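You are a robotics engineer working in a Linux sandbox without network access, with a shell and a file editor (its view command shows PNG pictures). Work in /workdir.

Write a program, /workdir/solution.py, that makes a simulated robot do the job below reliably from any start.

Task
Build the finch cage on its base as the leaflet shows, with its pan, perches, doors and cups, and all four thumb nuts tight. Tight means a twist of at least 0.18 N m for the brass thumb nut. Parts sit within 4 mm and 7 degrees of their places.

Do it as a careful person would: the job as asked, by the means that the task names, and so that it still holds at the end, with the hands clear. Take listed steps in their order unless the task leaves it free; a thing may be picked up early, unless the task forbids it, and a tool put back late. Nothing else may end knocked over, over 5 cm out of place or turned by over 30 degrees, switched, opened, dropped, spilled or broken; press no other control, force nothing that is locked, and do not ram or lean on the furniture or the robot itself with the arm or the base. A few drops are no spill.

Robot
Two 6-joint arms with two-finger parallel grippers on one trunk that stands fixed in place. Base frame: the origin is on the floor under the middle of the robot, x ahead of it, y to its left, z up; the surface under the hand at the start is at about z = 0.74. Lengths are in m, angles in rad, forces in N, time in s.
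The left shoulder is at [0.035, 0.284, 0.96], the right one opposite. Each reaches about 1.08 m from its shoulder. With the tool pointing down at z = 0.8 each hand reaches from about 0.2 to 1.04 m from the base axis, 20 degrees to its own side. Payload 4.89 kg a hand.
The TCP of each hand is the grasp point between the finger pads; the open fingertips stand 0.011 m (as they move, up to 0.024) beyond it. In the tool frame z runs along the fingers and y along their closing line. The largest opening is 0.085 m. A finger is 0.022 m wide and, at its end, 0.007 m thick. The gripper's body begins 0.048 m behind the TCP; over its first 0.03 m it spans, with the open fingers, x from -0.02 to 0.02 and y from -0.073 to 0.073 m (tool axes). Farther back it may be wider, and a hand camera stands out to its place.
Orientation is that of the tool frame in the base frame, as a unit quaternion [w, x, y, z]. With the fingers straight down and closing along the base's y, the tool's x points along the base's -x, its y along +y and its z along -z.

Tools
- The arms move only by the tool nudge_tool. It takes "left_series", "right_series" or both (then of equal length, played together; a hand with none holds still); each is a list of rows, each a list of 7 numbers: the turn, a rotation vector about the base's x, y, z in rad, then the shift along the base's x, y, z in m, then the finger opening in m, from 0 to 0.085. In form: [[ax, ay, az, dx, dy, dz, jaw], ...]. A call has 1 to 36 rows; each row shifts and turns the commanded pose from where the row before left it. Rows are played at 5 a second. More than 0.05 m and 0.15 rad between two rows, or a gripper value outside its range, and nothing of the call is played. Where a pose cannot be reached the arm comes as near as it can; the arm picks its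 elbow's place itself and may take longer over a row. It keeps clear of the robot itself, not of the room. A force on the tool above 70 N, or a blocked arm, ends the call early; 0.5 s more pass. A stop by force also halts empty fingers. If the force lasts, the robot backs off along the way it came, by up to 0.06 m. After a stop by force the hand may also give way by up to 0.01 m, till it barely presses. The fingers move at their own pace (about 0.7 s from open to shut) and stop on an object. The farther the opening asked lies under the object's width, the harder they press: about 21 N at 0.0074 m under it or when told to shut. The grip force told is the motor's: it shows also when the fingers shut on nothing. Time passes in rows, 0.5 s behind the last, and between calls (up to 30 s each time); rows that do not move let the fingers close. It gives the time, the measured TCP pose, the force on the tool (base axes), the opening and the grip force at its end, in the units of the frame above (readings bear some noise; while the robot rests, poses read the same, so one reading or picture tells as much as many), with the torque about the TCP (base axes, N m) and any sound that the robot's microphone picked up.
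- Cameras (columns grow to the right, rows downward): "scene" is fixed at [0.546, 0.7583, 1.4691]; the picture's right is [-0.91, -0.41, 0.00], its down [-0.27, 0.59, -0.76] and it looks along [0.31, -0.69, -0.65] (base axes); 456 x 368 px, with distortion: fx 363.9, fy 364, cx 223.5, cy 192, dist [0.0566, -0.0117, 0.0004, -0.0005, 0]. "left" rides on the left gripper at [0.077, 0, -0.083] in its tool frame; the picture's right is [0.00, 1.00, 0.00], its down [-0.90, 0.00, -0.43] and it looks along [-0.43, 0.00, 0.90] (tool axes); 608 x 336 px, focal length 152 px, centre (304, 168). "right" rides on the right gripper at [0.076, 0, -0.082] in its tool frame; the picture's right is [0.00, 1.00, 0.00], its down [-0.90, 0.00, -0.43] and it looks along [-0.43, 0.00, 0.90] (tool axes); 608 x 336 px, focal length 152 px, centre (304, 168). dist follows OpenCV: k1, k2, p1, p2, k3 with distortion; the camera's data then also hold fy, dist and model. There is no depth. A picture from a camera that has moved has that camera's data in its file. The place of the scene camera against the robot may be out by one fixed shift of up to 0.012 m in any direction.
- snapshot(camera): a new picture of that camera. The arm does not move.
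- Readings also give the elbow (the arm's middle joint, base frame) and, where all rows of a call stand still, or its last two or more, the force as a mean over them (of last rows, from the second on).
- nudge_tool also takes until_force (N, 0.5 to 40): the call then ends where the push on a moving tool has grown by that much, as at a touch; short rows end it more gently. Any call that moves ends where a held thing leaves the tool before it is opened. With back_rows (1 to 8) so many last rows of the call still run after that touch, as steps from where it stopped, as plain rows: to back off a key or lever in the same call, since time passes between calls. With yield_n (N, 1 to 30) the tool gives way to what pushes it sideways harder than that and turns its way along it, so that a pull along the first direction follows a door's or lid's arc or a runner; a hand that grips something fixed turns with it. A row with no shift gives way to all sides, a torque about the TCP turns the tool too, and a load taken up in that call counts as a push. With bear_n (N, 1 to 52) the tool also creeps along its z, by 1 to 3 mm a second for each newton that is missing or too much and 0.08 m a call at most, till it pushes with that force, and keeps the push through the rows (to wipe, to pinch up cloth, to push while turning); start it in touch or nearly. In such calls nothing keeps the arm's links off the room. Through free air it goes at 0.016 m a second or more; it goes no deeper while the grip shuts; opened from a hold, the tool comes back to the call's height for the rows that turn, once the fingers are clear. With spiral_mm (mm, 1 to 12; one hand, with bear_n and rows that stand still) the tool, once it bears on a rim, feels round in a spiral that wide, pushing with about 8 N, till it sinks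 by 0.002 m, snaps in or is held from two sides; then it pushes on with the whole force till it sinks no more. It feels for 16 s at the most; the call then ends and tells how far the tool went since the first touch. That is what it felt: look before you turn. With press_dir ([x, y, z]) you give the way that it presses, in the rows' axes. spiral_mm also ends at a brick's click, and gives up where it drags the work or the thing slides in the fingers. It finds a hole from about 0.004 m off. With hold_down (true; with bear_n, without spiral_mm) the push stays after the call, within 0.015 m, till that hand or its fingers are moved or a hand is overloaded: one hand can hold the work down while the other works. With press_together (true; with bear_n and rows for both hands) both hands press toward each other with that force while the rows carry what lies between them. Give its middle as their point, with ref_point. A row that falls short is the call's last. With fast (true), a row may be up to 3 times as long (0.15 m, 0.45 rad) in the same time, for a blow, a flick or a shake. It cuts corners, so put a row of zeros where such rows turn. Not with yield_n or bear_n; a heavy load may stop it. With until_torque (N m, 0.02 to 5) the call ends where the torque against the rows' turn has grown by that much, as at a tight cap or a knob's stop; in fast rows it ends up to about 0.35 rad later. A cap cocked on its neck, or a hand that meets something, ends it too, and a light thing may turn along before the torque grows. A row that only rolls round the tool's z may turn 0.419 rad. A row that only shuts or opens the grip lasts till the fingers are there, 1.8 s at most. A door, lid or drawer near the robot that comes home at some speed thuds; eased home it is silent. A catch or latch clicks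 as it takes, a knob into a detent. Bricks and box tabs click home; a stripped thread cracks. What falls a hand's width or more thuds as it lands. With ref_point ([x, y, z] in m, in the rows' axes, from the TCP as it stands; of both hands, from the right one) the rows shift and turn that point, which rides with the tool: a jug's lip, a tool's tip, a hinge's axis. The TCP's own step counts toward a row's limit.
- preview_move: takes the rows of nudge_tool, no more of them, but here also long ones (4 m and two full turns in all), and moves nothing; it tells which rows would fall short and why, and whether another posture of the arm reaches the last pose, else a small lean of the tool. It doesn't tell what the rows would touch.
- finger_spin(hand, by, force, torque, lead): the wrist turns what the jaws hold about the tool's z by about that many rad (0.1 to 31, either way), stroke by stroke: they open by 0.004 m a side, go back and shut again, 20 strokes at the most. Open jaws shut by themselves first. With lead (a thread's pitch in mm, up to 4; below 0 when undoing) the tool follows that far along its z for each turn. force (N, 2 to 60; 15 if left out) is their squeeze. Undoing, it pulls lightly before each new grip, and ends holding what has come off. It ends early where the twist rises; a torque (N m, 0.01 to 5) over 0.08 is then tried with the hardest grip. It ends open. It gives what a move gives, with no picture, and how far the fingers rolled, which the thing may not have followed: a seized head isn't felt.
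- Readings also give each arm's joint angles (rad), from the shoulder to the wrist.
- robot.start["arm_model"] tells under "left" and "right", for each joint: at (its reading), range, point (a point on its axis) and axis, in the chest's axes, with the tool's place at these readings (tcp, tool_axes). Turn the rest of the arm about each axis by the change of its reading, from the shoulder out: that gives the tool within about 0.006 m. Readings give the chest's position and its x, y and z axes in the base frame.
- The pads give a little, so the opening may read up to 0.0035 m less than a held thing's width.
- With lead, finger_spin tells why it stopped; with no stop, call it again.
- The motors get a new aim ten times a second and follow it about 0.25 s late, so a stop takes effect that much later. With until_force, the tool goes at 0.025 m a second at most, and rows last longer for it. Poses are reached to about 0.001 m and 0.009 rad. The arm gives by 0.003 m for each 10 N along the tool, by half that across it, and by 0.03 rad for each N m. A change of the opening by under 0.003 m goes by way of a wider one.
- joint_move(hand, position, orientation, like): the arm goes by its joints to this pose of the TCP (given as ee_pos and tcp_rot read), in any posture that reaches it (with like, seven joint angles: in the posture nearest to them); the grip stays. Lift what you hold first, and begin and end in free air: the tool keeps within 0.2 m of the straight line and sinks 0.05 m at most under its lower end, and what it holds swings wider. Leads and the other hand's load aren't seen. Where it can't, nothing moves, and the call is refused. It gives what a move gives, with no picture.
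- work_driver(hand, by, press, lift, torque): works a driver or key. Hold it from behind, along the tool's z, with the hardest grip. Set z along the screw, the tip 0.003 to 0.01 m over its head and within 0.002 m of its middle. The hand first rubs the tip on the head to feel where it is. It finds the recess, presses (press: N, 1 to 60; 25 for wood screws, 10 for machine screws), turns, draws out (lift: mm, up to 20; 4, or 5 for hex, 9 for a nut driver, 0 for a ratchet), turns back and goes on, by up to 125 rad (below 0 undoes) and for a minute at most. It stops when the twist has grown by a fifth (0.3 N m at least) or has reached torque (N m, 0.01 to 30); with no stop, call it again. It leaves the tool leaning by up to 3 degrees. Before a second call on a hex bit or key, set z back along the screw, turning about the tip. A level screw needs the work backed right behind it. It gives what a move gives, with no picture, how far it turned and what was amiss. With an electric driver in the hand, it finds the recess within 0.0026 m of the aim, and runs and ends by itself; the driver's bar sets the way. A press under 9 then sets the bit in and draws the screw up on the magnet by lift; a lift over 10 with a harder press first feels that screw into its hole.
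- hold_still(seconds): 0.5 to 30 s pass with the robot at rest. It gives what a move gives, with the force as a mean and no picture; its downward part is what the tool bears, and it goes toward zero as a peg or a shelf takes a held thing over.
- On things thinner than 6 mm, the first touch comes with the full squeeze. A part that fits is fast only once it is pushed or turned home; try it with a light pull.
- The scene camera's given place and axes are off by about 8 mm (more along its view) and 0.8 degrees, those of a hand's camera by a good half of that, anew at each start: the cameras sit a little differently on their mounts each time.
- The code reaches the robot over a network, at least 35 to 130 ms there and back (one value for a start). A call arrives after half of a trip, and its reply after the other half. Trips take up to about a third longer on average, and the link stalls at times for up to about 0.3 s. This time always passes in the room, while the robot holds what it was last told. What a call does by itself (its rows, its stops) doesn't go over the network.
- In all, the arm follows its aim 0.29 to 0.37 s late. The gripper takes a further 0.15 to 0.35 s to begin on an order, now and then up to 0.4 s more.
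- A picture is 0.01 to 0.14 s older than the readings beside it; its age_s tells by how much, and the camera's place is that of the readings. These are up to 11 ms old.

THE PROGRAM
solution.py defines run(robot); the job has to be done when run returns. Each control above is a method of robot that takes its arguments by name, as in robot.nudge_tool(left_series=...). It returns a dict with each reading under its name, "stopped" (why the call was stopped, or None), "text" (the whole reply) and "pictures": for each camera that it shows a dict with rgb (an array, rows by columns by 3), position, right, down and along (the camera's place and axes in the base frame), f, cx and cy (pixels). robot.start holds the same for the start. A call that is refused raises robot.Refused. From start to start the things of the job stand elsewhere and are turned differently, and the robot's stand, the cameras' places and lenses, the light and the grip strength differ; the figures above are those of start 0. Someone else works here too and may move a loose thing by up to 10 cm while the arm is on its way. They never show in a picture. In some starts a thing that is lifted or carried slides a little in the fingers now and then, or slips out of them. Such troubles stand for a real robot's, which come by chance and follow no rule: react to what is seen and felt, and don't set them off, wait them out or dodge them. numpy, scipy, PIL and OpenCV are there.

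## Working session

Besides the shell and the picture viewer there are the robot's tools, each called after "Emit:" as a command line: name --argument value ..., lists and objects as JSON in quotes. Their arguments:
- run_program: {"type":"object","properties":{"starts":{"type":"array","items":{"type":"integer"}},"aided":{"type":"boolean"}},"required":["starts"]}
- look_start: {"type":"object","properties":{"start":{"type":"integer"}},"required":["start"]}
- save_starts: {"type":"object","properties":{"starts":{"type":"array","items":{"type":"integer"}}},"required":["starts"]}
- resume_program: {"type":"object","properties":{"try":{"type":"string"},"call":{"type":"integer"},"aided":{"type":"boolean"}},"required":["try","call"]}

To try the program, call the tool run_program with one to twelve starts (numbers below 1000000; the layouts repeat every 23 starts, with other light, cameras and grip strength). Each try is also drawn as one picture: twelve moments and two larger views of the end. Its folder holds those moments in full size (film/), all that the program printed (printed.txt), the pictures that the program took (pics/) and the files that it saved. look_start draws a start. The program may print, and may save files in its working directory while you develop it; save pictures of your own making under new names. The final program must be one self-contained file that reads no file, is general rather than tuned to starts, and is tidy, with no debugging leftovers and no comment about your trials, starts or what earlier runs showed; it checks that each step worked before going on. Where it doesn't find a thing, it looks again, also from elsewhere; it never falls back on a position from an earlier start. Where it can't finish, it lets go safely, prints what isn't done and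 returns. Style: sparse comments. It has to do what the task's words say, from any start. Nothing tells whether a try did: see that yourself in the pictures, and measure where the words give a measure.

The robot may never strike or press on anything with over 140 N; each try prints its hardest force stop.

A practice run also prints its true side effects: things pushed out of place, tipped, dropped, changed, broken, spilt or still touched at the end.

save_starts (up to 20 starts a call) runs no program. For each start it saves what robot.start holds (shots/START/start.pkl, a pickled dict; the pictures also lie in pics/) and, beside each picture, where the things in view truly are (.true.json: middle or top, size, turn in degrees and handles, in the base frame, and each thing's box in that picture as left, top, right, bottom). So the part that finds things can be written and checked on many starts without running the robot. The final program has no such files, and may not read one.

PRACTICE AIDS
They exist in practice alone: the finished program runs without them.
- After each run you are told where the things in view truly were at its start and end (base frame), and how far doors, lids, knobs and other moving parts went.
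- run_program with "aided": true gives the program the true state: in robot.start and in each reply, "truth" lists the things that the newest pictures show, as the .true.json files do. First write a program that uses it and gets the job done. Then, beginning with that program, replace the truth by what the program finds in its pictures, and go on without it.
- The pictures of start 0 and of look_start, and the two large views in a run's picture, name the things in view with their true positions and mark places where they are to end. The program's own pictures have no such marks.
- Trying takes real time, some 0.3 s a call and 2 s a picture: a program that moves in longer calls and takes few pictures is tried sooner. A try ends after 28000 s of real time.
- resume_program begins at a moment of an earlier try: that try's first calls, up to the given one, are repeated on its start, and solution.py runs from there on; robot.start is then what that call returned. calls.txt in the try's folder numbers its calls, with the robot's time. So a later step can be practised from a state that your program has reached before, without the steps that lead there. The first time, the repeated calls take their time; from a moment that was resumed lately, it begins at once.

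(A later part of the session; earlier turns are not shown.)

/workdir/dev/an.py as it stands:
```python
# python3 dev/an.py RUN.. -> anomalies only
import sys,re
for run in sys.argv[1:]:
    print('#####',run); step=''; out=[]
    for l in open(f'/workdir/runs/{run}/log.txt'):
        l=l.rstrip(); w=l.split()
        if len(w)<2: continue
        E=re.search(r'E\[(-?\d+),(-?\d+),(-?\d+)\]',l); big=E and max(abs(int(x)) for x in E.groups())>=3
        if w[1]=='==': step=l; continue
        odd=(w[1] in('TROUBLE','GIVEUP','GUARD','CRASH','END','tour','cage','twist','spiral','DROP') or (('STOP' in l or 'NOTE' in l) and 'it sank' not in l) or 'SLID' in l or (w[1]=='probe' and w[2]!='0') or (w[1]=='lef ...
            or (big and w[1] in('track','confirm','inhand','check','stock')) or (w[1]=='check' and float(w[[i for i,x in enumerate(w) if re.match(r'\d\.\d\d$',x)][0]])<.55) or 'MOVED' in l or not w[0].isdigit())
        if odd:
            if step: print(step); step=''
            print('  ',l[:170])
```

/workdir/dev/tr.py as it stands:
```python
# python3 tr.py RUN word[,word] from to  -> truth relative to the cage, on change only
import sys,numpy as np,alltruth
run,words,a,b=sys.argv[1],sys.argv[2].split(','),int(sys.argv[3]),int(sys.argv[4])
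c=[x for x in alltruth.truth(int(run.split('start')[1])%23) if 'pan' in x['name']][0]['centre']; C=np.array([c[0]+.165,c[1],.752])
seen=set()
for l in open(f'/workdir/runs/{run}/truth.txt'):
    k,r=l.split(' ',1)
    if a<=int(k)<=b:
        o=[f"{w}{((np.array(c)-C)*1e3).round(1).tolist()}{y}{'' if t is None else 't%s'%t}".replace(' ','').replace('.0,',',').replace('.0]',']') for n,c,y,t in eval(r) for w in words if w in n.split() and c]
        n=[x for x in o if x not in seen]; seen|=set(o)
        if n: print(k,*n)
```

```bash
cd /workdir/dev; sed -i "s/or 'SLID' in l or/or/; s/(w\[1\]=='left' and abs(float(w\[2\]))>2)/(w[1]=='left' and (abs(float(w[2]))>3 or 'False' in l))/; s/'cage','twist','spiral'/'cage','spiral'/" an.py; python3 an.py 027_start49 027_start50 027_start51 027_start61 | cut -c1-175; python3 tr.py 027_start61 post 150 700 | cut -c1-150 | grep -- "post\[-6[3-7],-\?\(9[7-9]\|10[0-3]\),10[0-4]" | tr '\n' ' '
```

```text
##### 027_start49
   52 cage [910.4 -50.7 751.2] [-0.3 -0.6 1.0] 0.81
72 == rear left post 141s cpu53 02:17
   86 inhand 2 0.38 [-3.3 -1.0 0.2 -0.0 1.4 -0.0] SLID 0.67 [-3.3 -1.0 0.2 -0.0 1.4 -0.0] [63,101,283]t2E[2,1,-4]
332 == right door 723s cpu86 02:34
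   364 check right door 0.51 [-0.3 -0.8 -0.6] [-0.5 -0.1 0.6] [-70,-46,70]t0E[1,0,-1]
386 == rear left thumb nut 844s cpu94 02:38
   402 spiral [0.0 0.6 -0.2]
450 == front left thumb nut 973s cpu101 02:43
   455 track thumb nut 0.82[33,328,9]t0E[-32,228,-188]
533 == blue cup 1157s cpu108 02:49
   556 END 1204s cpu110 mem305 missing []
##### 027_start50
   3   mv 2s l 6  [760.2 219.2 1089.1] e [0.2 -0.8 -0.9] 0.14 F [0.7 0.1 0.1] w85.0  NOTE head pan, tilt: [-0.113, 0.794]
   5   mv 4s r 5  [757.3 -220.1 1089.0] e [-2.7 -0.1 -1.0] 0.40 F [-0.4 0.2 0.2] w85.0  NOTE head pan, tilt: [-0.113, 0.794]
   7   mv 8s r 7  [-239.2 -282.7 310.6] e [1.8 -1.4 1.6] 0.54 F [0.3 0.1 -0.4] w85.0  NOTE head pan, tilt: [-0.113, 0.794]
   8   mv 10s l 7  [-143.5 199.6 178.1] e [-0.5 -0.4 1.1] 0.37 F [0.5 -0.9 -0.3] w85.0  NOTE head pan, tilt: [-0.113, 0.794]
   10   mv 13s l 11  [-111.4 131.1 211.2] e [0.2 0.2 0.7] 0.35 F [-0.1 -0.6 -0.6] w85.0  NOTE head pan, tilt: [-0.113, 0.794]
   12   mv 15s l 7  [-88.0 -16.4 210.4] e [0.6 3.2 -0.4] 0.15 F [-0.1 0.0 -0.4] w85.0  NOTE head pan, tilt: [-0.113, 0.794]
   14   mv 18s l 13  [-117.9 -63.5 222.1] e [-1.0 -1.7 -0.8] 0.15 F [-0.1 0.1 -0.2] w85.0  NOTE head pan, tilt: [-0.113, 0.794]
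   16   mv 21s l 7  [-34.2 113.7 242.1] e [1.6 0.8 0.0] 0.33 F [-0.1 -0.1 -0.3] w85.0  NOTE head pan, tilt: [-0.113, 0.794]
   18   mv 26s l 20  [14.5 180.5 252.5] e [-0.9 -1.2 -0.7] 0.20 F [-0.1 -0.5 -0.4] w85.0  NOTE head pan, tilt: [-0.113, 0.794]
   20   mv 28s l 10  [130.8 289.7 256.7] e [0.2 -0.3 0.5] 0.15 F [0.4 -0.2 -0.5] w85.0  NOTE head pan, tilt: [-0.113, 0.794]
   22   mv 31s l 7  [84.3 479.3 223.5] e [-0.6 -0.7 1.1] 0.24 F [-0.3 -0.1 0.3] w85.0  NOTE head pan, tilt: [-0.113, 0.794]
   24   mv 33s l 6  [-47.0 430.8 192.7] e [-1.0 0.8 -1.4] 0.48 F [-0.1 1.1 -0.4] w85.0  NOTE head pan, tilt: [-0.113, 0.794]
   26   mv 34s l 5  [-155.7 500.9 181.5] e [2.3 0.9 -0.5] 0.21 F [-0.5 0.3 -0.6] w85.0  NOTE head pan, tilt: [-0.113, 0.794]
   28   mv 38s l 12  [-158.2 405.0 198.0] e [-1.6 -0.8 1.0] 0.31 F [0.1 -0.5 -0.1] w85.0  NOTE head pan, tilt: [-0.113, 0.794]
   30   mv 41s l 13  [-238.8 479.9 309.6] e [0.4 1.2 0.6] 0.41 F [-0.3 0.1 -0.5] w85.0  NOTE head pan, tilt: [-0.113, 0.794]
   31   mv 43s r 7  [-141.9 -198.8 176.0] e [1.1 1.2 -1.0] 0.27 F [-0.7 0.5 0.0] w85.0  NOTE head pan, tilt: [-0.113, 0.794]
   33   mv 46s r 11  [-112.3 -130.5 211.3] e [-0.7 0.5 0.8] 0.20 F [-0.3 0.2 -0.4] w85.0  NOTE head pan, tilt: [-0.113, 0.794]
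   35   mv 49s r 8  [-88.9 18.2 210.9] e [-0.3 -1.5 0.1] 0.40 F [-0.2 0.4 0.4] w85.0  NOTE head pan, tilt: [-0.113, 0.794]
   37   mv 52s r 13  [-115.5 62.3 222.3] e [1.3 0.5 -0.6] 0.53 F [-0.2 0.4 0.2] w85.0  NOTE head pan, tilt: [-0.113, 0.794]
   39   mv 54s r 7  [-36.6 -113.5 242.9] e [-0.8 -0.6 0.8] 0.21 F [-0.6 -0.4 -0.3] w85.0  NOTE head pan, tilt: [-0.113, 0.794]
   41   mv 59s r 20  [16.0 -181.2 252.2] e [0.6 0.6 -1.0] 0.06 F [0.4 0.3 -0.3] w85.0  NOTE head pan, tilt: [-0.113, 0.794]
   43   mv 62s r 10  [131.0 -289.7 256.5] e [0.3 0.3 0.3] 0.20 F [0.8 0.4 -1.2] w85.0  NOTE head pan, tilt: [-0.113, 0.794]
   45   mv 64s r 7  [81.7 -480.1 222.6] e [-3.2 -0.1 0.3] 0.11 F [0.6 0.3 0.3] w85.0  NOTE head pan, tilt: [-0.113, 0.794]
   47   mv 66s r 6  [-45.1 -429.7 192.0] e [0.9 0.3 -2.1] 0.24 F [-0.1 0.2 0.8] w85.0  NOTE head pan, tilt: [-0.113, 0.794]
   49   mv 68s r 5  [-157.8 -500.0 183.0] e [0.2 0.0 1.0] 0.47 F [-0.1 -0.2 0.1] w85.0  NOTE head pan, tilt: [-0.113, 0.794]
   51   mv 71s r 12  [-155.5 -406.9 197.5] e [1.2 -1.0 0.5] 0.25 F [-0.6 -0.7 1.1] w85.0  NOTE head pan, tilt: [-0.113, 0.794]
   52 cage [860.1 -100.3 751.4] [0.2 -0.6 1.0] 0.80
52 == pan 71s cpu51 02:15
   53   mv 106s r 17  [-142.5 -6.1 101.8] e [1.0 1.8 -1.2] 0.38 F [0.0 0.2 0.2] w60.2  NOTE head pan, tilt: [-0.113, 0.794]
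   55   mv 110s r 16  [-114.0 22.9 87.7] e [-0.4 -1.6 1.3] 0.37 F [-0.3 -0.2 -0.5] w60.2  NOTE head pan, tilt: [-0.113, 0.794]
   57   mv 114s r 13  [-252.2 0.5 76.6] e [0.2 -0.1 0.2] 0.19 F [-0.1 -0.6 0.3] w38.3  NOTE head pan, tilt: [-0.113, 0.794]
   59   mv 117s r 11 uf4 [-239.0 0.2 28.1] e [-0.2 -0.1 -0.3] 0.26 F [0.0 0.3 0.9] w38.3  NOTE head pan, tilt: [-0.113, 0.794]
   60   mv 118s r 1  [-239.0 0.3 28.3] e [0.0 0.1 0.2] 0.00 F [-0.4 -0.9 0.7] w23.8  NOTE head pan, tilt: [-0.113, 0.794]
   61   mv 120s r 6  [-238.7 0.6 73.2] e [0.3 0.3 -0.1] 0.11 F [-0.6 -0.1 -0.8] w23.8  NOTE head pan, tilt: [-0.113, 0.794]
   62   mv 121s r 3  [-241.6 0.4 52.5] e [-0.1 0.4 -1.2] 0.42 F [0.1 -0.2 -1.5] w23.8  NOTE head pan, tilt: [-0.113, 0.794]
   63   mv 126s l 14  [-187.0 98.7 170.6] e [-1.0 -1.6 0.3] 0.32 F [0.1 0.9 -0.1] w60.3  NOTE head pan, tilt: [-0.113, 0.794]
   66   mv 128s r 4 uf3 [-233.0 0.2 39.3] e [0.4 0.1 0.4] 0.14 F [-0.9 0.7 -1.1] w23.8  NOTE head pan, tilt: [-0.113, 0.794]
   67   mv 132s r 16 uf2.5 [-212.5 0.0 37.0] e [-0.1 -0.1 -1.4] 0.14 F [-0.1 -1.0 -0.5] w23.8  NOTE head pan, tilt: [-0.113, 0.794]
   68   mv 138s r 23 uf4 [-104.5 0.3 37.0] e [-2.1 0.2 0.9] 0.37 F [-1.8 0.0 -1.1] w23.8 F! NOTE head pan, tilt: [-0.113, 0.794]
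   69   mv 139s r 1  [-104.4 0.3 37.1] e [0.1 0.0 0.1] 0.00 F [-0.4 0.2 -0.4] w35.3  NOTE head pan, tilt: [-0.113, 0.794]
   70   mv 141s r 5  [-116.9 0.3 85.6] e [-0.2 0.2 0.0] 0.00 F [0.0 -0.2 -0.3] w35.3  NOTE head pan, tilt: [-0.113, 0.794]
72 == rear left post 141s cpu52 02:17
   73   mv 144s r 11  [-240.6 -278.9 308.6] e [-0.4 0.5 -0.2] 0.26 F [-0.3 0.3 0.5] w35.3  NOTE head pan, tilt: [-0.113, 0.794]
   74   mv 146s l 9  [-64.5 230.6 132.8] e [-0.4 0.6 -0.1] 0.35 F [-0.7 -0.4 0.0] w60.3  NOTE head pan, tilt: [-0.113, 0.794]
   76   mv 151s l 16  [-27.4 198.2 135.0] e [-1.3 -0.3 1.1] 0.33 F [0.1 0.0 0.2] w60.3  NOTE head pan, tilt: [-0.113, 0.794]
   78   mv 156s l 22  [-238.2 481.2 308.3] e [1.3 0.6 -0.4] 0.06 F [1.0 -0.7 -1.0] w60.3  NOTE head pan, tilt: [-0.113, 0.794]
   79   mv 160s r 17  [3.9 185.7 156.4] e [-0.9 -0.5 0.1] 0.30 F [-0.3 -1.0 0.4] w33.8  NOTE head pan, tilt: [-0.113, 0.794]
   81   mv 163s r 11 uf4 [4.9 218.9 118.3] e [-0.2 0.6 0.2] 0.39 F [0.0 0.3 -0.4] w33.8  NOTE head pan, tilt: [-0.113, 0.794]
   82   mv 165s r 1  [4.9 219.0 118.4] e [0.0 0.1 0.1] 0.00 F [-0.2 -0.4 0.1] w20.3  NOTE head pan, tilt: [-0.113, 0.794]
   83   mv 166s r 5  [5.9 218.8 157.6] e [1.0 -0.2 -0.8] 0.00 F [-0.6 -0.1 -0.4] w20.3  NOTE head pan, tilt: [-0.113, 0.794]
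   85   mv 176s r 40  [58.7 99.4 332.0] e [-0.4 -0.6 0.7] 0.45 F [0.5 0.3 -0.1] w20.3  NOTE head pan, tilt: [-0.113, 0.794]
   86   mv 179s l 14  [46.7 201.5 420.5] e [0.1 -0.5 -1.7] 0.15 F [-0.6 -0.1 0.4] w60.3  NOTE head pan, tilt: [-0.113, 0.794]
   89   mv 181s r 4 uf3 [59.0 100.0 313.9] e [-0.4 0.1 0.7] 0.29 F [0.5 -0.6 -1.3] w20.3  NOTE head pan, tilt: [-0.113, 0.794]
   90   mv 186s r 19 uf4 [59.2 100.3 290.5] e [-0.1 0.4 0.3] 0.30 F [-1.0 0.1 -1.1] w20.3  NOTE head pan, tilt: [-0.113, 0.794]
   91   mv 193s r 29 uf4 [59.1 101.0 148.6] e [-0.3 1.1 2.7] 0.36 F [0.2 1.0 1.1] w20.3 F! NOTE head pan, tilt: [-0.113, 0.794]
   92   mv 194s r 1  [59.1 101.0 148.6] e [0.0 0.0 0.0] 0.00 F [0.0 -0.8 -0.8] w31.1  NOTE head pan, tilt: [-0.113, 0.794]
   93   mv 196s r 5  [27.1 101.3 186.9] e [0.3 0.3 0.1] 0.11 F [0.0 0.4 0.5] w31.1  NOTE head pan, tilt: [-0.113, 0.794]
95 == rear right post 196s cpu54 02:19
   96   mv 200s l 13  [-241.0 481.8 308.2] e [-1.5 1.2 -0.5] 0.24 F [-0.4 -1.0 0.1] w60.3  NOTE head pan, tilt: [-0.113, 0.794]
   97   mv 205s r 17  [-65.0 -230.4 133.6] e [-0.4 0.1 0.7] 0.14 F [0.0 0.3 -0.7] w59.9  NOTE head pan, tilt: [-0.113, 0.794]
   99   mv 210s r 18  [-41.3 -189.4 117.7] e [-0.0 -0.4 0.4] 0.45 F [-0.4 0.2 -0.2] w59.9  NOTE head pan, tilt: [-0.113, 0.794]
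   102   mv 220s r 39  [5.2 -205.3 164.9] e [0.8 -1.5 -1.5] 0.44 F [-1.2 0.0 0.4] w34.0  NOTE head pan, tilt: [-0.113, 0.794]
   104   mv 222s r 10 uf4 [4.4 -221.3 120.2] e [0.1 -0.3 0.7] 0.50 F [0.1 0.0 -0.7] w34.0  NOTE head pan, tilt: [-0.113, 0.794]
   105   mv 224s r 1  [4.4 -221.2 120.2] e [0.0 0.1 0.0] 0.00 F [0.7 0.2 0.6] w20.2  NOTE head pan, tilt: [-0.113, 0.794]
   106   mv 226s r 5  [3.3 -222.5 160.8] e [-1.2 -1.3 0.6] 0.00 F [0.5 0.0 -1.3] w20.2  NOTE head pan, tilt: [-0.113, 0.794]
   107   mv 230s r 15  [62.6 -99.3 332.7] e [0.9 0.7 -0.7] 0.35 F [0.3 0.6 -1.2] w20.2  NOTE head pan, tilt: [-0.113, 0.794]
   108   mv 233s l 15  [58.7 32.9 392.4] e [3.0 -1.0 0.3] 0.07 F [-0.2 0.1 0.3] w60.3  NOTE head pan, tilt: [-0.113, 0.794]
   111   mv 235s r 4 uf3 [61.9 -99.3 315.1] e [0.3 0.7 -0.2] 0.38 F [-1.1 0.6 -0.4] w20.2  NOTE head pan, tilt: [-0.113, 0.794]
   112   mv 236s r 1  [61.8 -100.4 314.9] e [0.2 -0.4 -0.4] 0.44 F [-0.3 -0.6 -1.6] w20.2  NOTE head pan, tilt: [-0.113, 0.794]
   113   mv 241s r 18 uf4 [62.0 -100.4 291.7] e [0.4 -0.4 -0.6] 0.27 F [-0.2 1.7 -0.2] w20.2  NOTE head pan, tilt: [-0.113, 0.794]
   114   mv 247s r 29 uf4 [62.2 -100.3 150.3] e [0.6 -0.3 2.3] 0.27 F [0.4 0.0 0.6] w20.2 F! NOTE head pan, tilt: [-0.113, 0.794]
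   115   mv 249s r 1  [62.3 -100.3 150.2] e [0.1 0.0 -0.1] 0.16 F [0.2 0.4 0.7] w31.2  NOTE head pan, tilt: [-0.113, 0.794]
   116   mv 250s r 5  [44.9 -100.2 197.0] e [-0.8 0.0 -0.4] 0.20 F [0.2 0.1 -0.2] w31.2  NOTE head pan, tilt: [-0.113, 0.794]
118 == front left post 250s cpu56 02:21
   119   mv 254s r 11  [-241.5 -279.6 308.2] e [-1.3 -0.2 -0.6] 0.13 F [-0.1 -1.0 -0.1] w31.2  NOTE head pan, tilt: [-0.113, 0.794]
   120   mv 258s l 14  [11.8 356.5 132.6] e [-0.1 0.7 -0.3] 0.18 F [-0.2 0.4 0.3] w60.3  NOTE head pan, tilt: [-0.113, 0.794]
   122   mv 262s l 18  [-64.3 281.1 134.0] e [0.1 -0.3 1.0] 0.13 F [-0.4 0.0 -1.3] w60.3  NOTE head pan, tilt: [-0.113, 0.794]
   124   mv 267s l 19  [-37.1 286.5 151.7] e [-0.4 -0.5 -1.0] 0.20 F [-0.1 0.3 1.5] w34.5  NOTE head pan, tilt: [-0.113, 0.794]
   126   mv 270s l 10 uf4 [-0.8 286.0 118.1] e [0.5 -0.3 0.7] 0.26 F [0.1 1.0 0.0] w34.5  NOTE head pan, tilt: [-0.113, 0.794]
   127   mv 272s l 1  [-1.2 285.9 118.6] e [-0.4 -0.1 0.5] 0.26 F [0.4 0.3 -0.3] w20.1  NOTE head pan, tilt: [-0.113, 0.794]
   128   mv 274s l 5  [-1.0 285.9 158.3] e [0.2 0.0 -0.3] 0.11 F [-0.1 -0.5 -1.2] w20.1  NOTE head pan, tilt: [-0.113, 0.794]
   129   mv 276s l 11  [-71.9 100.4 331.8] e [0.2 0.4 0.4] 0.47 F [0.3 -0.1 -0.9] w20.1  NOTE head pan, tilt: [-0.113, 0.794]
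   130   mv 280s r 12  [-16.3 39.0 334.4] e [1.3 1.9 0.3] 0.39 F [0.0 1.6 -0.4] w60.4  NOTE head pan, tilt: [-0.113, 0.794]
   133   mv 282s l 4 uf3 [-71.7 100.1 315.0] e [0.4 -0.1 0.7] 0.31 F [0.6 0.5 -0.3] w20.1  NOTE head pan, tilt: [-0.113, 0.794]
   134   mv 287s l 19 uf4 [-71.6 100.3 291.3] e [0.6 0.1 -0.0] 0.31 F [0.9 -0.6 -1.0] w20.1  NOTE head pan, tilt: [-0.113, 0.794]
   135   mv 293s l 29 uf4 [-71.6 100.3 148.3] e [0.5 0.0 1.3] 0.49 F [0.5 0.0 2.3] w20.1  NOTE head pan, tilt: [-0.113, 0.794]
   136   mv 295s l 1  [-71.6 100.2 148.3] e [0.0 -0.1 0.0] 0.00 F [0.2 0.4 -0.7] w31.3  NOTE head pan, tilt: [-0.113, 0.794]
   137   mv 297s l 5  [-108.3 100.3 181.7] e [-1.3 -0.3 -2.0] 0.00 F [1.0 0.7 -1.1] w31.3  NOTE head pan, tilt: [-0.113, 0.794]
139 == front right post 297s cpu58 02:22
   140   mv 301s l 14  [-238.2 483.1 309.3] e [1.3 2.5 0.6] 0.35 F [-0.1 -0.2 1.0] w31.3  NOTE head pan, tilt: [-0.113, 0.794]
   141   mv 305s r 15  [11.7 -358.1 132.9] e [0.1 -1.7 0.1] 0.18 F [-0.7 0.1 0.7] w60.4  NOTE head pan, tilt: [-0.113, 0.794]
   143   mv 310s r 20  [-12.0 -219.4 133.9] e [0.4 0.3 1.1] 0.17 F [0.1 -0.1 0.4] w60.4  NOTE head pan, tilt: [-0.113, 0.794]
   145   mv 314s r 12  [-39.7 -284.8 151.8] e [-1.3 0.3 -0.5] 0.24 F [0.4 -0.2 -0.1] w34.1  NOTE head pan, tilt: [-0.113, 0.794]
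   147   mv 317s r 11 uf4 [-2.9 -287.0 117.0] e [0.1 0.3 -0.1] 0.52 F [-1.0 0.8 0.5] w34.1  NOTE head pan, tilt: [-0.113, 0.794]
   148   mv 318s r 1  [-2.9 -287.1 117.0] e [0.0 -0.1 0.0] 0.51 F [-0.1 0.0 0.4] w20.2  NOTE head pan, tilt: [-0.113, 0.794]
   149   mv 320s r 5  [-2.7 -287.7 157.0] e [0.2 -0.7 0.0] 0.00 F [0.1 -0.3 -1.0] w20.2  NOTE head pan, tilt: [-0.113, 0.794]
   150   mv 323s r 11  [-73.2 -99.9 330.6] e [-1.0 0.1 0.4] 0.22 F [-0.3 -0.4 -1.2] w20.2  NOTE head pan, tilt: [-0.113, 0.794]
   151   mv 327s l 15  [-22.1 -21.0 364.7] e [-0.4 -1.7 -0.3] 0.12 F [-0.4 0.2 -0.3] w60.0  NOTE head pan, tilt: [-0.113, 0.794]
   154   mv 330s r 4 uf3 [-72.0 -99.0 312.3] e [0.4 0.9 0.1] 0.29 F [0.4 0.2 -0.8] w20.2  NOTE head pan, tilt: [-0.113, 0.794]
   155   mv 330s r 1  [-73.5 -99.7 312.0] e [-1.1 0.2 -0.2] 0.48 F [-0.3 0.1 -0.7] w20.2  NOTE head pan, tilt: [-0.113, 0.794]
   156   mv 335s r 18 uf4 [-71.4 -100.2 289.0] e [1.1 -0.3 -0.2] 0.49 F [-0.1 -0.5 -0.3] w20.2  NOTE head pan, tilt: [-0.113, 0.794]
   157   mv 341s r 29 uf4 [-71.7 -100.0 147.6] e [0.7 -0.1 2.7] 0.29 F [-1.4 -0.5 -0.2] w20.2 F! NOTE head pan, tilt: [-0.113, 0.794]
   158   mv 343s r 1  [-71.7 -100.0 147.9] e [0.0 0.0 0.3] 0.00 F [-0.1 -0.1 -0.6] w31.1  NOTE head pan, tilt: [-0.113, 0.794]
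   159   mv 344s r 5  [-107.4 -100.4 183.4] e [-0.3 -0.4 0.2] 0.11 F [-0.6 0.6 0.0] w31.1  NOTE head pan, tilt: [-0.113, 0.794]
161 == back 344s cpu60 02:24
   162   mv 347s r 8  [-239.6 -279.1 308.8] e [0.6 0.3 0.0] 0.13 F [-0.3 -0.3 0.1] w31.1  NOTE head pan, tilt: [-0.113, 0.794]
   163   mv 351s l 12  [121.9 334.0 169.7] e [0.7 1.7 -0.3] 0.24 F [0.5 -0.2 -0.2] w60.0  NOTE head pan, tilt: [-0.113, 0.794]
   165   mv 353s l 9  [150.5 339.9 178.1] e [-1.4 -1.4 0.8] 0.40 F [-0.7 0.3 -0.5] w60.0  NOTE head pan, tilt: [-0.113, 0.794]
   167   mv 357s l 10  [110.7 376.5 149.4] e [0.7 -0.9 -0.5] 0.50 F [-0.4 -0.3 -0.4] w35.0  NOTE head pan, tilt: [-0.113, 0.794]
   169   mv 360s l 10 uf4 [138.2 377.7 109.6] e [-1.0 0.5 0.2] 0.29 F [-0.2 -0.3 -0.6] w35.0  NOTE head pan, tilt: [-0.113, 0.794]
   170   mv 361s l 1  [138.1 377.7 109.5] e [-0.1 0.0 -0.1] 0.00 F [0.4 -0.3 -0.2] w21.8  NOTE head pan, tilt: [-0.113, 0.794]
   171   mv 363s l 5  [138.3 377.8 150.1] e [0.2 0.1 0.6] 0.11 F [0.0 -0.3 0.3] w21.8  NOTE head pan, tilt: [-0.113, 0.794]
   172   mv 367s l 15  [31.1 45.0 312.2] e [0.6 0.5 -2.1] 0.33 F [1.1 -0.3 -0.3] w21.8  NOTE head pan, tilt: [-0.113, 0.794]
   173   mv 370s r 11  [-12.3 -107.5 420.6] e [-1.7 1.1 0.4] 0.26 F [-0.3 0.2 0.5] w60.5  NOTE head pan, tilt: [-0.113, 0.794]
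   176   mv 373s l 5 uf3 [38.6 44.7 288.4] e [-0.1 -0.1 0.0] 0.18 F [-1.1 -0.8 -1.3] w21.8  NOTE head pan, tilt: [-0.113, 0.794]
   177   mv 376s l 14 uf2.5 [38.9 45.0 271.5] e [0.2 0.2 0.1] 0.32 F [0.0 0.4 -0.7] w21.8  NOTE head pan, tilt: [-0.113, 0.794]
   178   mv 382s l 26 uf4 [39.1 44.7 144.9] e [0.4 -0.1 2.8] 0.51 F [0.2 0.0 -0.2] w21.8 F! NOTE head pan, tilt: [-0.113, 0.794]
   179   mv 384s l 1  [39.1 44.8 144.9] e [0.0 0.1 0.0] 0.00 F [0.2 -0.9 0.2] w33.2  NOTE head pan, tilt: [-0.113, 0.794]
   180   mv 386s l 5  [11.2 44.9 187.2] e [-0.5 0.0 0.5] 0.11 F [-0.1 0.1 -0.2] w33.2  NOTE head pan, tilt: [-0.113, 0.794]
< truncated lines 134-346 >
...lt: [-0.113, 0.794]
   460   mv 986s l 5  [-117.2 237.6 67.7] e [0.7 -0.4 0.3] 0.00 F [-0.2 1.0 -0.1] w24.9  NOTE head pan, tilt: [-0.113, 0.794]
   461   mv 989s l 9  [-69.1 99.7 241.6] e [-0.6 -0.3 0.9] 0.71 F [0.1 1.1 -0.2] w24.9  NOTE head pan, tilt: [-0.113, 0.794]
   463   mv 990s l 4 uf3 [-67.9 100.1 225.1] e [0.7 -0.0 -0.5] 0.41 F [0.6 -0.3 0.1] w24.9  NOTE head pan, tilt: [-0.113, 0.794]
   464   mv 992s l 6 uf2 [-68.4 100.3 215.7] e [0.2 0.2 2.1] 0.32 F [0.5 0.3 0.6] w24.9 F! NOTE head pan, tilt: [-0.113, 0.794]
   465   mv 993s l 2 uf3 [-68.4 100.3 215.7] e [2.0 0.0 0.0] 0.00 F [1.5 -0.3 0.2] w24.9 F! NOTE head pan, tilt: [-0.113, 0.794]
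   466   mv 994s l 2 uf3 [-68.2 100.4 215.7] e [-1.8 0.1 0.0] 0.00 F [1.8 0.4 1.5] w24.9 F! NOTE head pan, tilt: [-0.113, 0.794]
   467   mv 997s l 11 uo0.21 [-65.1 103.4 215.1] e [-0.4 0.2 -0.6] 0.15 F [-2.9 1.6 -0.2] w24.9  NOTE head pan, tilt: [-0.113, 0.794]
   468   mv 999s l 1  [-65.1 103.4 215.2] e [0.0 0.0 0.1] 0.16 F [-0.6 0.1 -0.2] w36.3  NOTE head pan, tilt: [-0.113, 0.794]
   469   mv 1001s l 5  [-65.3 116.4 264.0] e [0.2 0.6 0.4] 0.18 F [0.3 0.5 0.0] w36.3  NOTE head pan, tilt: [-0.113, 0.794]
   470   mv 1008s l 33  [-65.3 99.3 237.0] e [-0.3 -0.7 -0.5] 0.26 F [0.0 0.2 0.6] w36.3  NOTE head pan, tilt: [-0.113, 0.794]
   471   mv 1010s l 5 uf4 [-65.3 100.4 216.3] e [-0.3 0.4 0.8] 0.26 F [0.5 0.1 -0.2] w36.3  NOTE head pan, tilt: [-0.113, 0.794]
   472   mv 1011s l 1  [-64.8 100.0 216.2] e [0.5 -0.4 -0.1] 0.74 F [0.7 0.4 0.2] w25.2  NOTE head pan, tilt: [-0.113, 0.794]
   473   mv 1015s l 15 ffTrueuo0.21 [-65.0 100.0 215.1] e [-0.0 0.0 0.6] 0.49 F [3.2 -1.8 2.1] w25.2  NOTE head pan, tilt: [-0.113, 0.794]
   474   mv 1020s l 16 ffTrue [-65.0 100.1 213.8] e [-0.0 0.1 -0.7] 0.56 F [0.7 0.2 0.3] w36.5  NOTE head pan, tilt: [-0.113, 0.794]
   475   mv 1021s l 1  [-65.0 100.1 213.7] e [0.0 0.0 -0.1] 0.00 F [-0.5 -0.2 0.3] w26.1  NOTE head pan, tilt: [-0.113, 0.794]
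   476   mv 1024s l 15 ffTrueuo0.21 [-64.8 100.0 212.8] e [0.2 0.0 -0.8] 0.52 F [0.0 3.1 -0.6] w26.1  NOTE head pan, tilt: [-0.113, 0.794]
   477   mv 1029s l 16 ffTrue [-65.7 99.9 213.3] e [-0.7 -0.1 -0.3] 0.42 F [-0.3 -0.1 0.0] w36.8  NOTE head pan, tilt: [-0.113, 0.794]
   478   mv 1030s l 1  [-65.7 99.8 213.4] e [0.0 -0.1 0.1] 0.11 F [0.1 -0.7 0.3] w36.8  NOTE head pan, tilt: [-0.113, 0.794]
   479   mv 1031s l 3  [-66.6 101.0 237.5] e [-0.9 1.2 -0.9] 0.00 F [0.1 -0.6 -0.7] w36.8  NOTE head pan, tilt: [-0.113, 0.794]
481 == front right thumb nut 1031s cpu104 02:46
   482   mv 1036s l 22  [-238.4 479.4 310.0] e [1.1 -1.2 1.3] 0.37 F [0.0 -0.3 0.2] w36.8  NOTE head pan, tilt: [-0.113, 0.794]
   483   mv 1040s r 10  [-33.7 -290.3 81.5] e [0.5 -0.9 0.9] 0.29 F [0.0 1.0 -0.4] w59.5  NOTE head pan, tilt: [-0.113, 0.794]
   485   mv 1044s r 14  [17.8 -311.1 50.1] e [-0.6 1.5 -0.7] 0.51 F [0.4 0.5 0.3] w59.5  NOTE head pan, tilt: [-0.113, 0.794]
   487   mv 1048s r 8  [-38.3 -291.0 74.9] e [-0.5 0.6 -0.6] 0.17 F [0.0 -0.5 0.2] w39.6  NOTE head pan, tilt: [-0.113, 0.794]
   489   mv 1051s r 10 uf4 [-37.0 -292.1 26.3] e [0.5 -0.3 0.8] 0.16 F [-0.5 0.2 -0.4] w39.6  NOTE head pan, tilt: [-0.113, 0.794]
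   490   mv 1052s r 1  [-37.0 -292.2 26.4] e [0.0 -0.1 0.1] 0.00 F [0.5 0.1 0.5] w25.4  NOTE head pan, tilt: [-0.113, 0.794]
   491   mv 1054s r 5  [-36.4 -293.1 66.3] e [0.6 -0.9 -0.1] 0.00 F [-0.2 0.2 -0.7] w25.4  NOTE head pan, tilt: [-0.113, 0.794]
   492   mv 1058s r 17  [-65.6 -98.7 240.2] e [-0.4 1.0 0.3] 0.35 F [-0.4 -0.7 -0.6] w25.4  NOTE head pan, tilt: [-0.113, 0.794]
   494   mv 1060s r 4 uf3 [-65.9 -100.0 225.2] e [-0.7 -0.2 0.3] 0.48 F [-0.7 -0.3 -0.8] w25.4  NOTE head pan, tilt: [-0.113, 0.794]
   495   mv 1062s r 7 uf2 [-65.4 -99.7 214.2] e [-0.2 0.1 1.3] 0.34 F [-0.8 0.2 0.9] w25.4 F! NOTE head pan, tilt: [-0.113, 0.794]
   496   mv 1063s r 2 uf3 [-65.7 -99.6 214.2] e [1.7 0.1 0.0] 0.00 F [-1.2 -0.8 0.2] w25.4 F! NOTE head pan, tilt: [-0.113, 0.794]
   497   mv 1064s r 3 uf3 [-65.5 -99.7 214.2] e [-2.1 0.0 0.0] 0.11 F [-1.0 0.2 -0.7] w25.4 F! NOTE head pan, tilt: [-0.113, 0.794]
   498   mv 1067s r 11 uo0.21 [-64.9 -99.8 214.0] e [-0.2 -0.3 -0.2] 0.25 F [-0.2 -0.7 0.1] w25.4  NOTE head pan, tilt: [-0.113, 0.794]
   499   mv 1069s r 1  [-64.9 -99.9 214.0] e [0.0 -0.1 0.0] 0.00 F [0.2 0.1 0.1] w36.2  NOTE head pan, tilt: [-0.113, 0.794]
   500   mv 1070s r 5  [-64.7 -100.1 264.2] e [-0.0 -0.1 0.2] 0.00 F [0.2 -0.7 -0.1] w36.2  NOTE head pan, tilt: [-0.113, 0.794]
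   501   mv 1075s r 20  [-64.8 -100.1 237.3] e [0.2 -0.1 -0.2] 0.28 F [-0.2 0.3 -0.9] w36.2  NOTE head pan, tilt: [-0.113, 0.794]
   502   mv 1077s r 5 uf4 [-65.0 -99.8 214.9] e [-0.0 0.2 -0.6] 0.37 F [1.0 0.1 0.4] w36.2  NOTE head pan, tilt: [-0.113, 0.794]
   503   mv 1078s r 1  [-65.0 -99.9 215.0] e [0.0 -0.1 0.1] 0.71 F [-0.8 -0.9 0.9] w25.7  NOTE head pan, tilt: [-0.113, 0.794]
   504   mv 1082s r 14 ffTrueuo0.21 [-64.8 -99.9 214.3] e [0.2 0.1 -0.3] 0.34 F [-3.7 -0.9 0.0] w25.7  NOTE head pan, tilt: [-0.113, 0.794]
   505   mv 1086s r 16 ffTrue [-64.8 -100.2 214.5] e [0.2 -0.2 -0.1] 0.31 F [0.2 0.0 0.5] w36.6  NOTE head pan, tilt: [-0.113, 0.794]
   506   mv 1088s r 1  [-64.8 -100.0 214.5] e [0.0 0.2 0.0] 0.11 F [0.3 0.3 0.3] w25.8  NOTE head pan, tilt: [-0.113, 0.794]
   507   mv 1091s r 14 ffTrueuo0.21 [-65.3 -99.9 213.5] e [-0.3 0.1 -0.2] 0.50 F [3.3 -0.4 -0.4] w25.8  NOTE head pan, tilt: [-0.113, 0.794]
   508   mv 1095s r 16 ffTrue [-65.1 -99.8 213.2] e [-0.1 0.2 -0.5] 0.66 F [0.7 0.7 0.1] w36.2  NOTE head pan, tilt: [-0.113, 0.794]
   509   mv 1096s r 1  [-65.1 -99.8 213.3] e [0.0 0.0 0.1] 0.16 F [-0.2 0.3 -0.4] w36.2  NOTE head pan, tilt: [-0.113, 0.794]
   510   mv 1098s r 3  [-65.0 -100.7 238.2] e [0.1 -0.9 -0.1] 0.00 F [-0.1 -0.2 0.3] w36.2  NOTE head pan, tilt: [-0.113, 0.794]
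512 == yellow cup 1098s cpu106 02:48
   513   mv 1103s r 25  [-240.6 -279.7 309.3] e [-0.4 -0.3 0.5] 0.33 F [0.1 -0.5 1.1] w36.2  NOTE head pan, tilt: [-0.113, 0.794]
   514   mv 1107s l 9  [-63.1 430.5 92.6] e [-0.1 -0.1 -0.8] 0.19 F [-1.0 -0.3 0.8] w59.8  NOTE head pan, tilt: [-0.113, 0.794]
   516   mv 1110s l 13  [-23.8 469.1 65.6] e [-0.4 0.7 1.0] 0.44 F [0.6 -0.2 0.2] w59.8  NOTE head pan, tilt: [-0.113, 0.794]
   517 track yellow cup 0.42[-67,428,19]t1E[51,19,0]
   518   mv 1115s l 11  [-17.9 463.1 132.4] e [1.4 -1.2 1.0] 0.41 F [-0.5 0.4 -1.1] w59.8  NOTE head pan, tilt: [-0.113, 0.794]
   520   mv 1118s l 11  [-82.7 403.8 141.7] e [-0.9 0.3 -0.8] 0.33 F [-0.1 0.9 -0.2] w59.8  NOTE head pan, tilt: [-0.113, 0.794]
   522   mv 1122s l 15  [-70.5 430.7 146.1] e [-0.5 0.4 0.1] 0.25 F [0.0 -0.5 0.3] w59.8  NOTE head pan, tilt: [-0.113, 0.794]
   524   mv 1126s l 10  [-159.2 448.2 64.7] e [1.5 0.4 -0.1] 0.15 F [-0.3 0.4 0.6] w59.8  NOTE head pan, tilt: [-0.113, 0.794]
   526   mv 1133s l 29  [-113.8 410.7 92.6] e [-0.8 0.8 -0.9] 0.10 F [0.6 -0.2 0.3] w59.8  NOTE head pan, tilt: [-0.113, 0.794]
   528   mv 1135s l 7  [-139.7 391.7 89.2] e [0.3 0.6 -0.0] 0.34 F [-0.5 -0.1 0.0] w57.0  NOTE head pan, tilt: [-0.113, 0.794]
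   530   mv 1138s l 10 uf4 [-121.0 406.6 46.7] e [-0.7 0.2 0.8] 0.53 F [0.1 -0.2 0.0] w57.0  NOTE head pan, tilt: [-0.113, 0.794]
   531   mv 1140s l 1  [-120.0 406.6 46.9] e [1.0 0.0 0.2] 0.50 F [0.0 0.0 0.1] w43.4  NOTE head pan, tilt: [-0.113, 0.794]
   532   mv 1141s l 5  [-120.2 407.0 85.8] e [-0.2 0.4 -1.1] 0.00 F [-0.3 0.2 0.5] w43.4  NOTE head pan, tilt: [-0.113, 0.794]
   533   mv 1146s l 20  [0.1 152.7 167.8] e [0.1 0.0 0.7] 0.20 F [-0.2 -0.7 0.0] w43.4  NOTE head pan, tilt: [-0.113, 0.794]
   534   mv 1151s r 15  [-156.1 145.8 212.0] e [-1.0 1.3 -1.0] 0.13 F [0.7 -0.1 -0.2] w60.8  NOTE head pan, tilt: [-0.113, 0.794]
   537   mv 1153s l 5 uf3 [0.5 130.4 160.4] e [0.3 -0.1 -0.2] 0.32 F [0.0 0.4 0.2] w43.4  NOTE head pan, tilt: [-0.113, 0.794]
   538   mv 1156s l 13 uf2.5 [0.2 130.2 143.9] e [0.0 -0.3 0.3] 0.55 F [0.7 -1.1 -0.3] w43.4  NOTE head pan, tilt: [-0.113, 0.794]
   539   mv 1158s l 3 uf4 [0.1 130.8 135.6] e [-0.1 0.3 2.0] 0.42 F [0.1 -0.1 -0.1] w43.4 F! NOTE head pan, tilt: [-0.113, 0.794]
   540   mv 1159s l 1  [0.1 130.8 135.6] e [0.0 0.0 0.0] 0.00 F [0.4 -0.3 0.4] w53.8  NOTE head pan, tilt: [-0.113, 0.794]
   541   mv 1161s l 5  [1.0 155.9 179.0] e [0.6 0.0 0.1] 0.20 F [0.7 -0.5 -0.5] w53.8  NOTE head pan, tilt: [-0.113, 0.794]
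543 == blue cup 1161s cpu112 02:50
   544   mv 1165s l 14  [-238.4 481.1 307.8] e [1.1 0.5 -0.9] 0.17 F [-1.3 -0.8 0.6] w53.8  NOTE head pan, tilt: [-0.113, 0.794]
   545   mv 1169s r 17  [-250.9 -339.4 64.9] e [-0.6 0.3 0.3] 0.19 F [1.2 0.2 0.1] w60.8  NOTE head pan, tilt: [-0.113, 0.794]
   547   mv 1172s r 12  [-277.0 -287.8 64.1] e [0.8 0.1 -0.5] 0.33 F [-0.2 0.2 0.0] w60.8  NOTE head pan, tilt: [-0.113, 0.794]
   549   mv 1178s r 25  [-196.4 -304.5 89.3] e [0.3 -0.7 -0.0] 0.41 F [0.5 -0.4 0.2] w57.2  NOTE head pan, tilt: [-0.113, 0.794]
   551   mv 1181s r 11 uf4 [-217.7 -289.9 46.3] e [-0.2 -0.0 0.2] 0.44 F [0.2 0.1 -0.5] w57.2  NOTE head pan, tilt: [-0.113, 0.794]
   552   mv 1182s r 1  [-217.7 -290.0 46.3] e [0.0 -0.1 0.0] 0.00 F [0.2 0.3 1.1] w43.3  NOTE head pan, tilt: [-0.113, 0.794]
   553   mv 1184s r 5  [-217.8 -289.8 86.0] e [-0.1 0.2 -0.3] 0.00 F [0.4 -0.7 -0.9] w43.3  NOTE head pan, tilt: [-0.113, 0.794]
   554   mv 1187s r 11  [0.1 -155.2 168.4] e [0.1 -2.1 2.1] 0.38 F [0.3 0.1 0.0] w43.3  NOTE head pan, tilt: [-0.113, 0.794]
   555   mv 1192s l 17  [-104.2 -138.4 278.3] e [0.3 -0.3 1.6] 0.21 F [-0.7 0.5 0.4] w59.7  NOTE head pan, tilt: [-0.113, 0.794]
   557 inhand 2 0.58 [-0.3 0.3 -0.1 0.1 4.7 -0.1]  0.55 [-0.9 -0.3 -1.1 -0.5 2.8 -0.1] [0,-150,141]t5E[0,3,-1]
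   558   mv 1194s r 6 uf3 [0.3 -129.1 160.0] e [0.5 0.8 -0.7] 0.40 F [0.1 -0.8 -0.1] w43.3  NOTE head pan, tilt: [-0.113, 0.794]
   559   mv 1198s r 13 uf2.5 [0.0 -129.9 143.2] e [0.1 0.0 -0.5] 0.50 F [0.5 0.0 0.0] w43.3  NOTE head pan, tilt: [-0.113, 0.794]
   560   mv 1199s r 2 uf4 [0.1 -130.3 136.8] e [0.2 -0.4 3.1] 0.25 F [0.0 0.0 0.6] w43.3 F! NOTE head pan, tilt: [-0.113, 0.794]
   561   mv 1200s r 1  [0.1 -130.3 136.8] e [0.0 0.0 0.0] 0.00 F [0.6 0.5 -0.6] w54.3  NOTE head pan, tilt: [-0.113, 0.794]
   562   mv 1202s r 5  [-0.2 -151.4 181.6] e [-0.4 0.2 -0.4] 0.00 F [0.1 -0.6 -0.3] w54.3  NOTE head pan, tilt: [-0.113, 0.794]
   564 check blue cup 0.56 [-0.6 -0.8 -0.9] [0.9 -0.1 0.0] [0,-127,108]t0E[0,3,-1]
   565   mv 1206s l 17  [-241.2 479.6 308.1] e [-1.7 -1.0 -0.6] 0.13 F [-0.8 -0.3 0.6] w59.7  NOTE head pan, tilt: [-0.113, 0.794]
   566   mv 1210s r 14  [8.8 -184.9 153.7] e [0.7 0.3 0.3] 0.22 F [0.6 0.3 -0.1] w60.6  NOTE head pan, tilt: [-0.113, 0.794]
   568   mv 1217s r 27  [-30.6 -191.1 169.9] e [-0.5 -1.4 0.7] 0.24 F [-0.1 -0.3 0.7] w60.6  NOTE head pan, tilt: [-0.113, 0.794]
   569 check blue cup 0.62 [-0.9 -3.0 -1.2] [-1.0 0.5 0.0] [0,-127,108]t0E[0,3,-1]
   570   mv 1223s r 27  [-239.4 -279.6 307.7] e [0.8 -0.2 -1.1] 0.39 F [0.0 -0.5 -0.8] w60.6  NOTE head pan, tilt: [-0.113, 0.794]
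   570 END 1223s cpu114 mem304 missing []
##### 027_start51
   52 cage [860.3 -0.5 751.3] [-0.0 -0.5 1.3] 0.81
74 == rear left post 146s cpu53 02:17
   96 probe 1 -0.81 [64,100,264]t0E[2,1,0]
   101 probe 2 -0.96 [65,98,264]t0E[2,0,0]
   106 MOVED in hand [0.0 -0.4 2.3] down is [-0.5 -0.0 0.9]
   107 probe 3 19.55 [65,99,243]t0E[1,0,1]
308 == left door 620s cpu80 02:32
   334 inhand 2 0.44 [2.6 -0.9 2.1 -0.1 1.8 -0.2] SLID 0.57 [2.6 -0.9 2.1 -0.1 1.8 -0.2] [-125,46,137]t2E[-1,-1,-3]
   341 probe 1 16.71 [-71,44,110]t0E[0,-1,-3]
   343 left -3.32 True
   347 check left door 0.51 [-0.5 0.7 0.9] [0.2 -0.8 -0.9] [-70,45,70]t0E[0,1,-1]
434 == rear right thumb nut 882s cpu97 02:40
   445   mv 909s r 21  [-26.3 -203.8 190.3] e [-89.2 -101.9 -51.3] 61.05 F [-0.3 -1.1 0.3] w13.2 STOP 14 (right hand): the held thing left the tool; the commanded pose is no
   446 TROUBLE the thumb nut slipped out of the fingers
565 == blue cup 1173s cpu111 02:50
   588 END 1221s cpu114 mem302 missing []
##### 027_start61
   52 cage [860.5 50.8 751.2] [0.3 -0.7 1.1] 0.82
117 == front left post 244s cpu57 02:20
   128   mv 270s l 11  [-47.6 192.9 301.9] e [24.4 92.9 -28.1] 0.63 F [0.4 -1.3 0.2] w8.4 STOP 8 (left hand): the held thing left the tool; the commanded pose is now the mea
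   129 TROUBLE the post slipped out of the fingers
129 == front left post 271s cpu57 02:21
   144 MOVED in hand [-5.3 -0.2 -12.8] down is [-0.3 -0.0 1.0]
156 == front right post 330s cpu63 02:23
   167   mv 356s r 11  [-66.2 -123.0 324.2] e [6.1 -23.0 -5.8] 0.69 F [-0.7 0.4 0.1] w8.3 STOP 11 (right hand): the held thing left the tool; the commanded pose is now the m
   168 TROUBLE the post slipped out of the fingers
194 == back 413s cpu70 02:26
   211 MOVED in hand [-1.0 -1.1 -1.9] down is [0.5 0.0 0.9]
   216 probe 1 4.84 [64,0,238]t0E[2,2,-1]
   221 probe 2 5.13 [66,1,238]t0E[2,2,-2]
   222 MOVED in hand [-1.1 -1.2 -1.6] down is [0.5 -0.0 0.9]
   226 probe 3 4.37 [65,0,239]t0E[2,2,-2]
   231 probe 4 2.84 [65,0,240]t0E[2,1,-2]
   235 TROUBLE the back hangs askew in the fingers
291 == left end 594s cpu86 02:32
   302 MOVED in hand [-1.4 -0.3 3.8] down is [0.4 -0.0 0.9]
313 == right end 646s cpu90 02:33
   324 MOVED in hand [-1.0 0.3 5.9] down is [0.4 -0.0 0.9]
379 == left door 784s cpu100 02:36
   405 inhand 2 0.33 [6.4 -0.1 5.1 0.1 -19.8 0.0] SLID 0.57 [6.4 -0.1 5.1 0.1 -19.8 0.0] [-123,44,142]t20E[2,0,-4]
   412 probe 1 11.34 [-72,44,116]t1E[0,0,-4]
   416 probe 2 -0.76 [-73,46,128]t0E[0,0,-4]
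   420 probe 3 12.64 [-73,44,114]t0E[0,0,-4]
   427 probe 4 7.64 [-70,45,120]t1E[-1,0,0]
   431 probe 5 5.24 [-68,45,122]t0E[-2,0,1]
   434 probe 6 5.24 [-69,42,122]t0E[-1,0,1]
   438 probe 7 5.25 [-69,48,122]t0E[-1,0,1]
   442 probe 8 15.34 [-69,44,112]t0E[-2,0,1]
480 == roof 987s cpu112 02:43
   502 probe 1 0.56 [-1,0,197]t0E[0,0,1]
   508 probe 2 13.94 [0,-1,184]t0E[0,0,-1]
544 == rear right thumb nut 1106s cpu117 02:47
   555 TROUBLE the thumb nut slipped out of the fingers
672 == blue cup 1378s cpu131 02:57
   695 END 1427s cpu133 mem302 missing []
152 post[-65,100,102]-90.0t180 190 post[64,101,102]-179.0t0 post[-64,-100,102]-90.0t0 191 post[-65,-99,102]-90.0t0 286 post[-65,-100,102]-90.0t0 287 post[-65,-100,102]-89.0t0 406 post[66,100,102]-179.0t0 post[-65,101,102]-82.0t180 post[-64,-99,102]-93.0t0 407 post[66,-99,102]-1.0t0 post[-64,101,103]-82.0t179 post[-64,-100,103]-94.0t1 408 post[-64,101,102]-82.0t179 post[-64,-100,102]-95.0t0 411 post[-64,-100,103]-96.0t1 412 post[-64,-100,103]-98.0t1 414 post[-64,-100,102]-98.0t1 415 post[67,100,102]-179.0t0 post[-63,-100,103]-98.0t1 422 post[-65,-100,102]-98.0t0 433 post[-64,101,102]-82.0t180 post[-64,-100,102]-98.0t0 443 post[-65,101,102]-84.0t180 post[-65,-100,102]-97.0t0 527 post[66,-99,102]0.0t0 post[-65,-100,102]-96.0t0 530 post[-66,101,102]-83.0t180 574 post[-66,100,102]-83.0t180 post[-65,-101,102]-96.0t0 575 post[-66,100,102]-84.0t180 post[-66,-101,102]-96.0t0 582 post[-65,100,102]-84.0t180 635 post[-66,100,102]-86.0t180 643 post[-66,-100,102]-96.0t0 647 post[-66,101,102]-86.0t180 
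```

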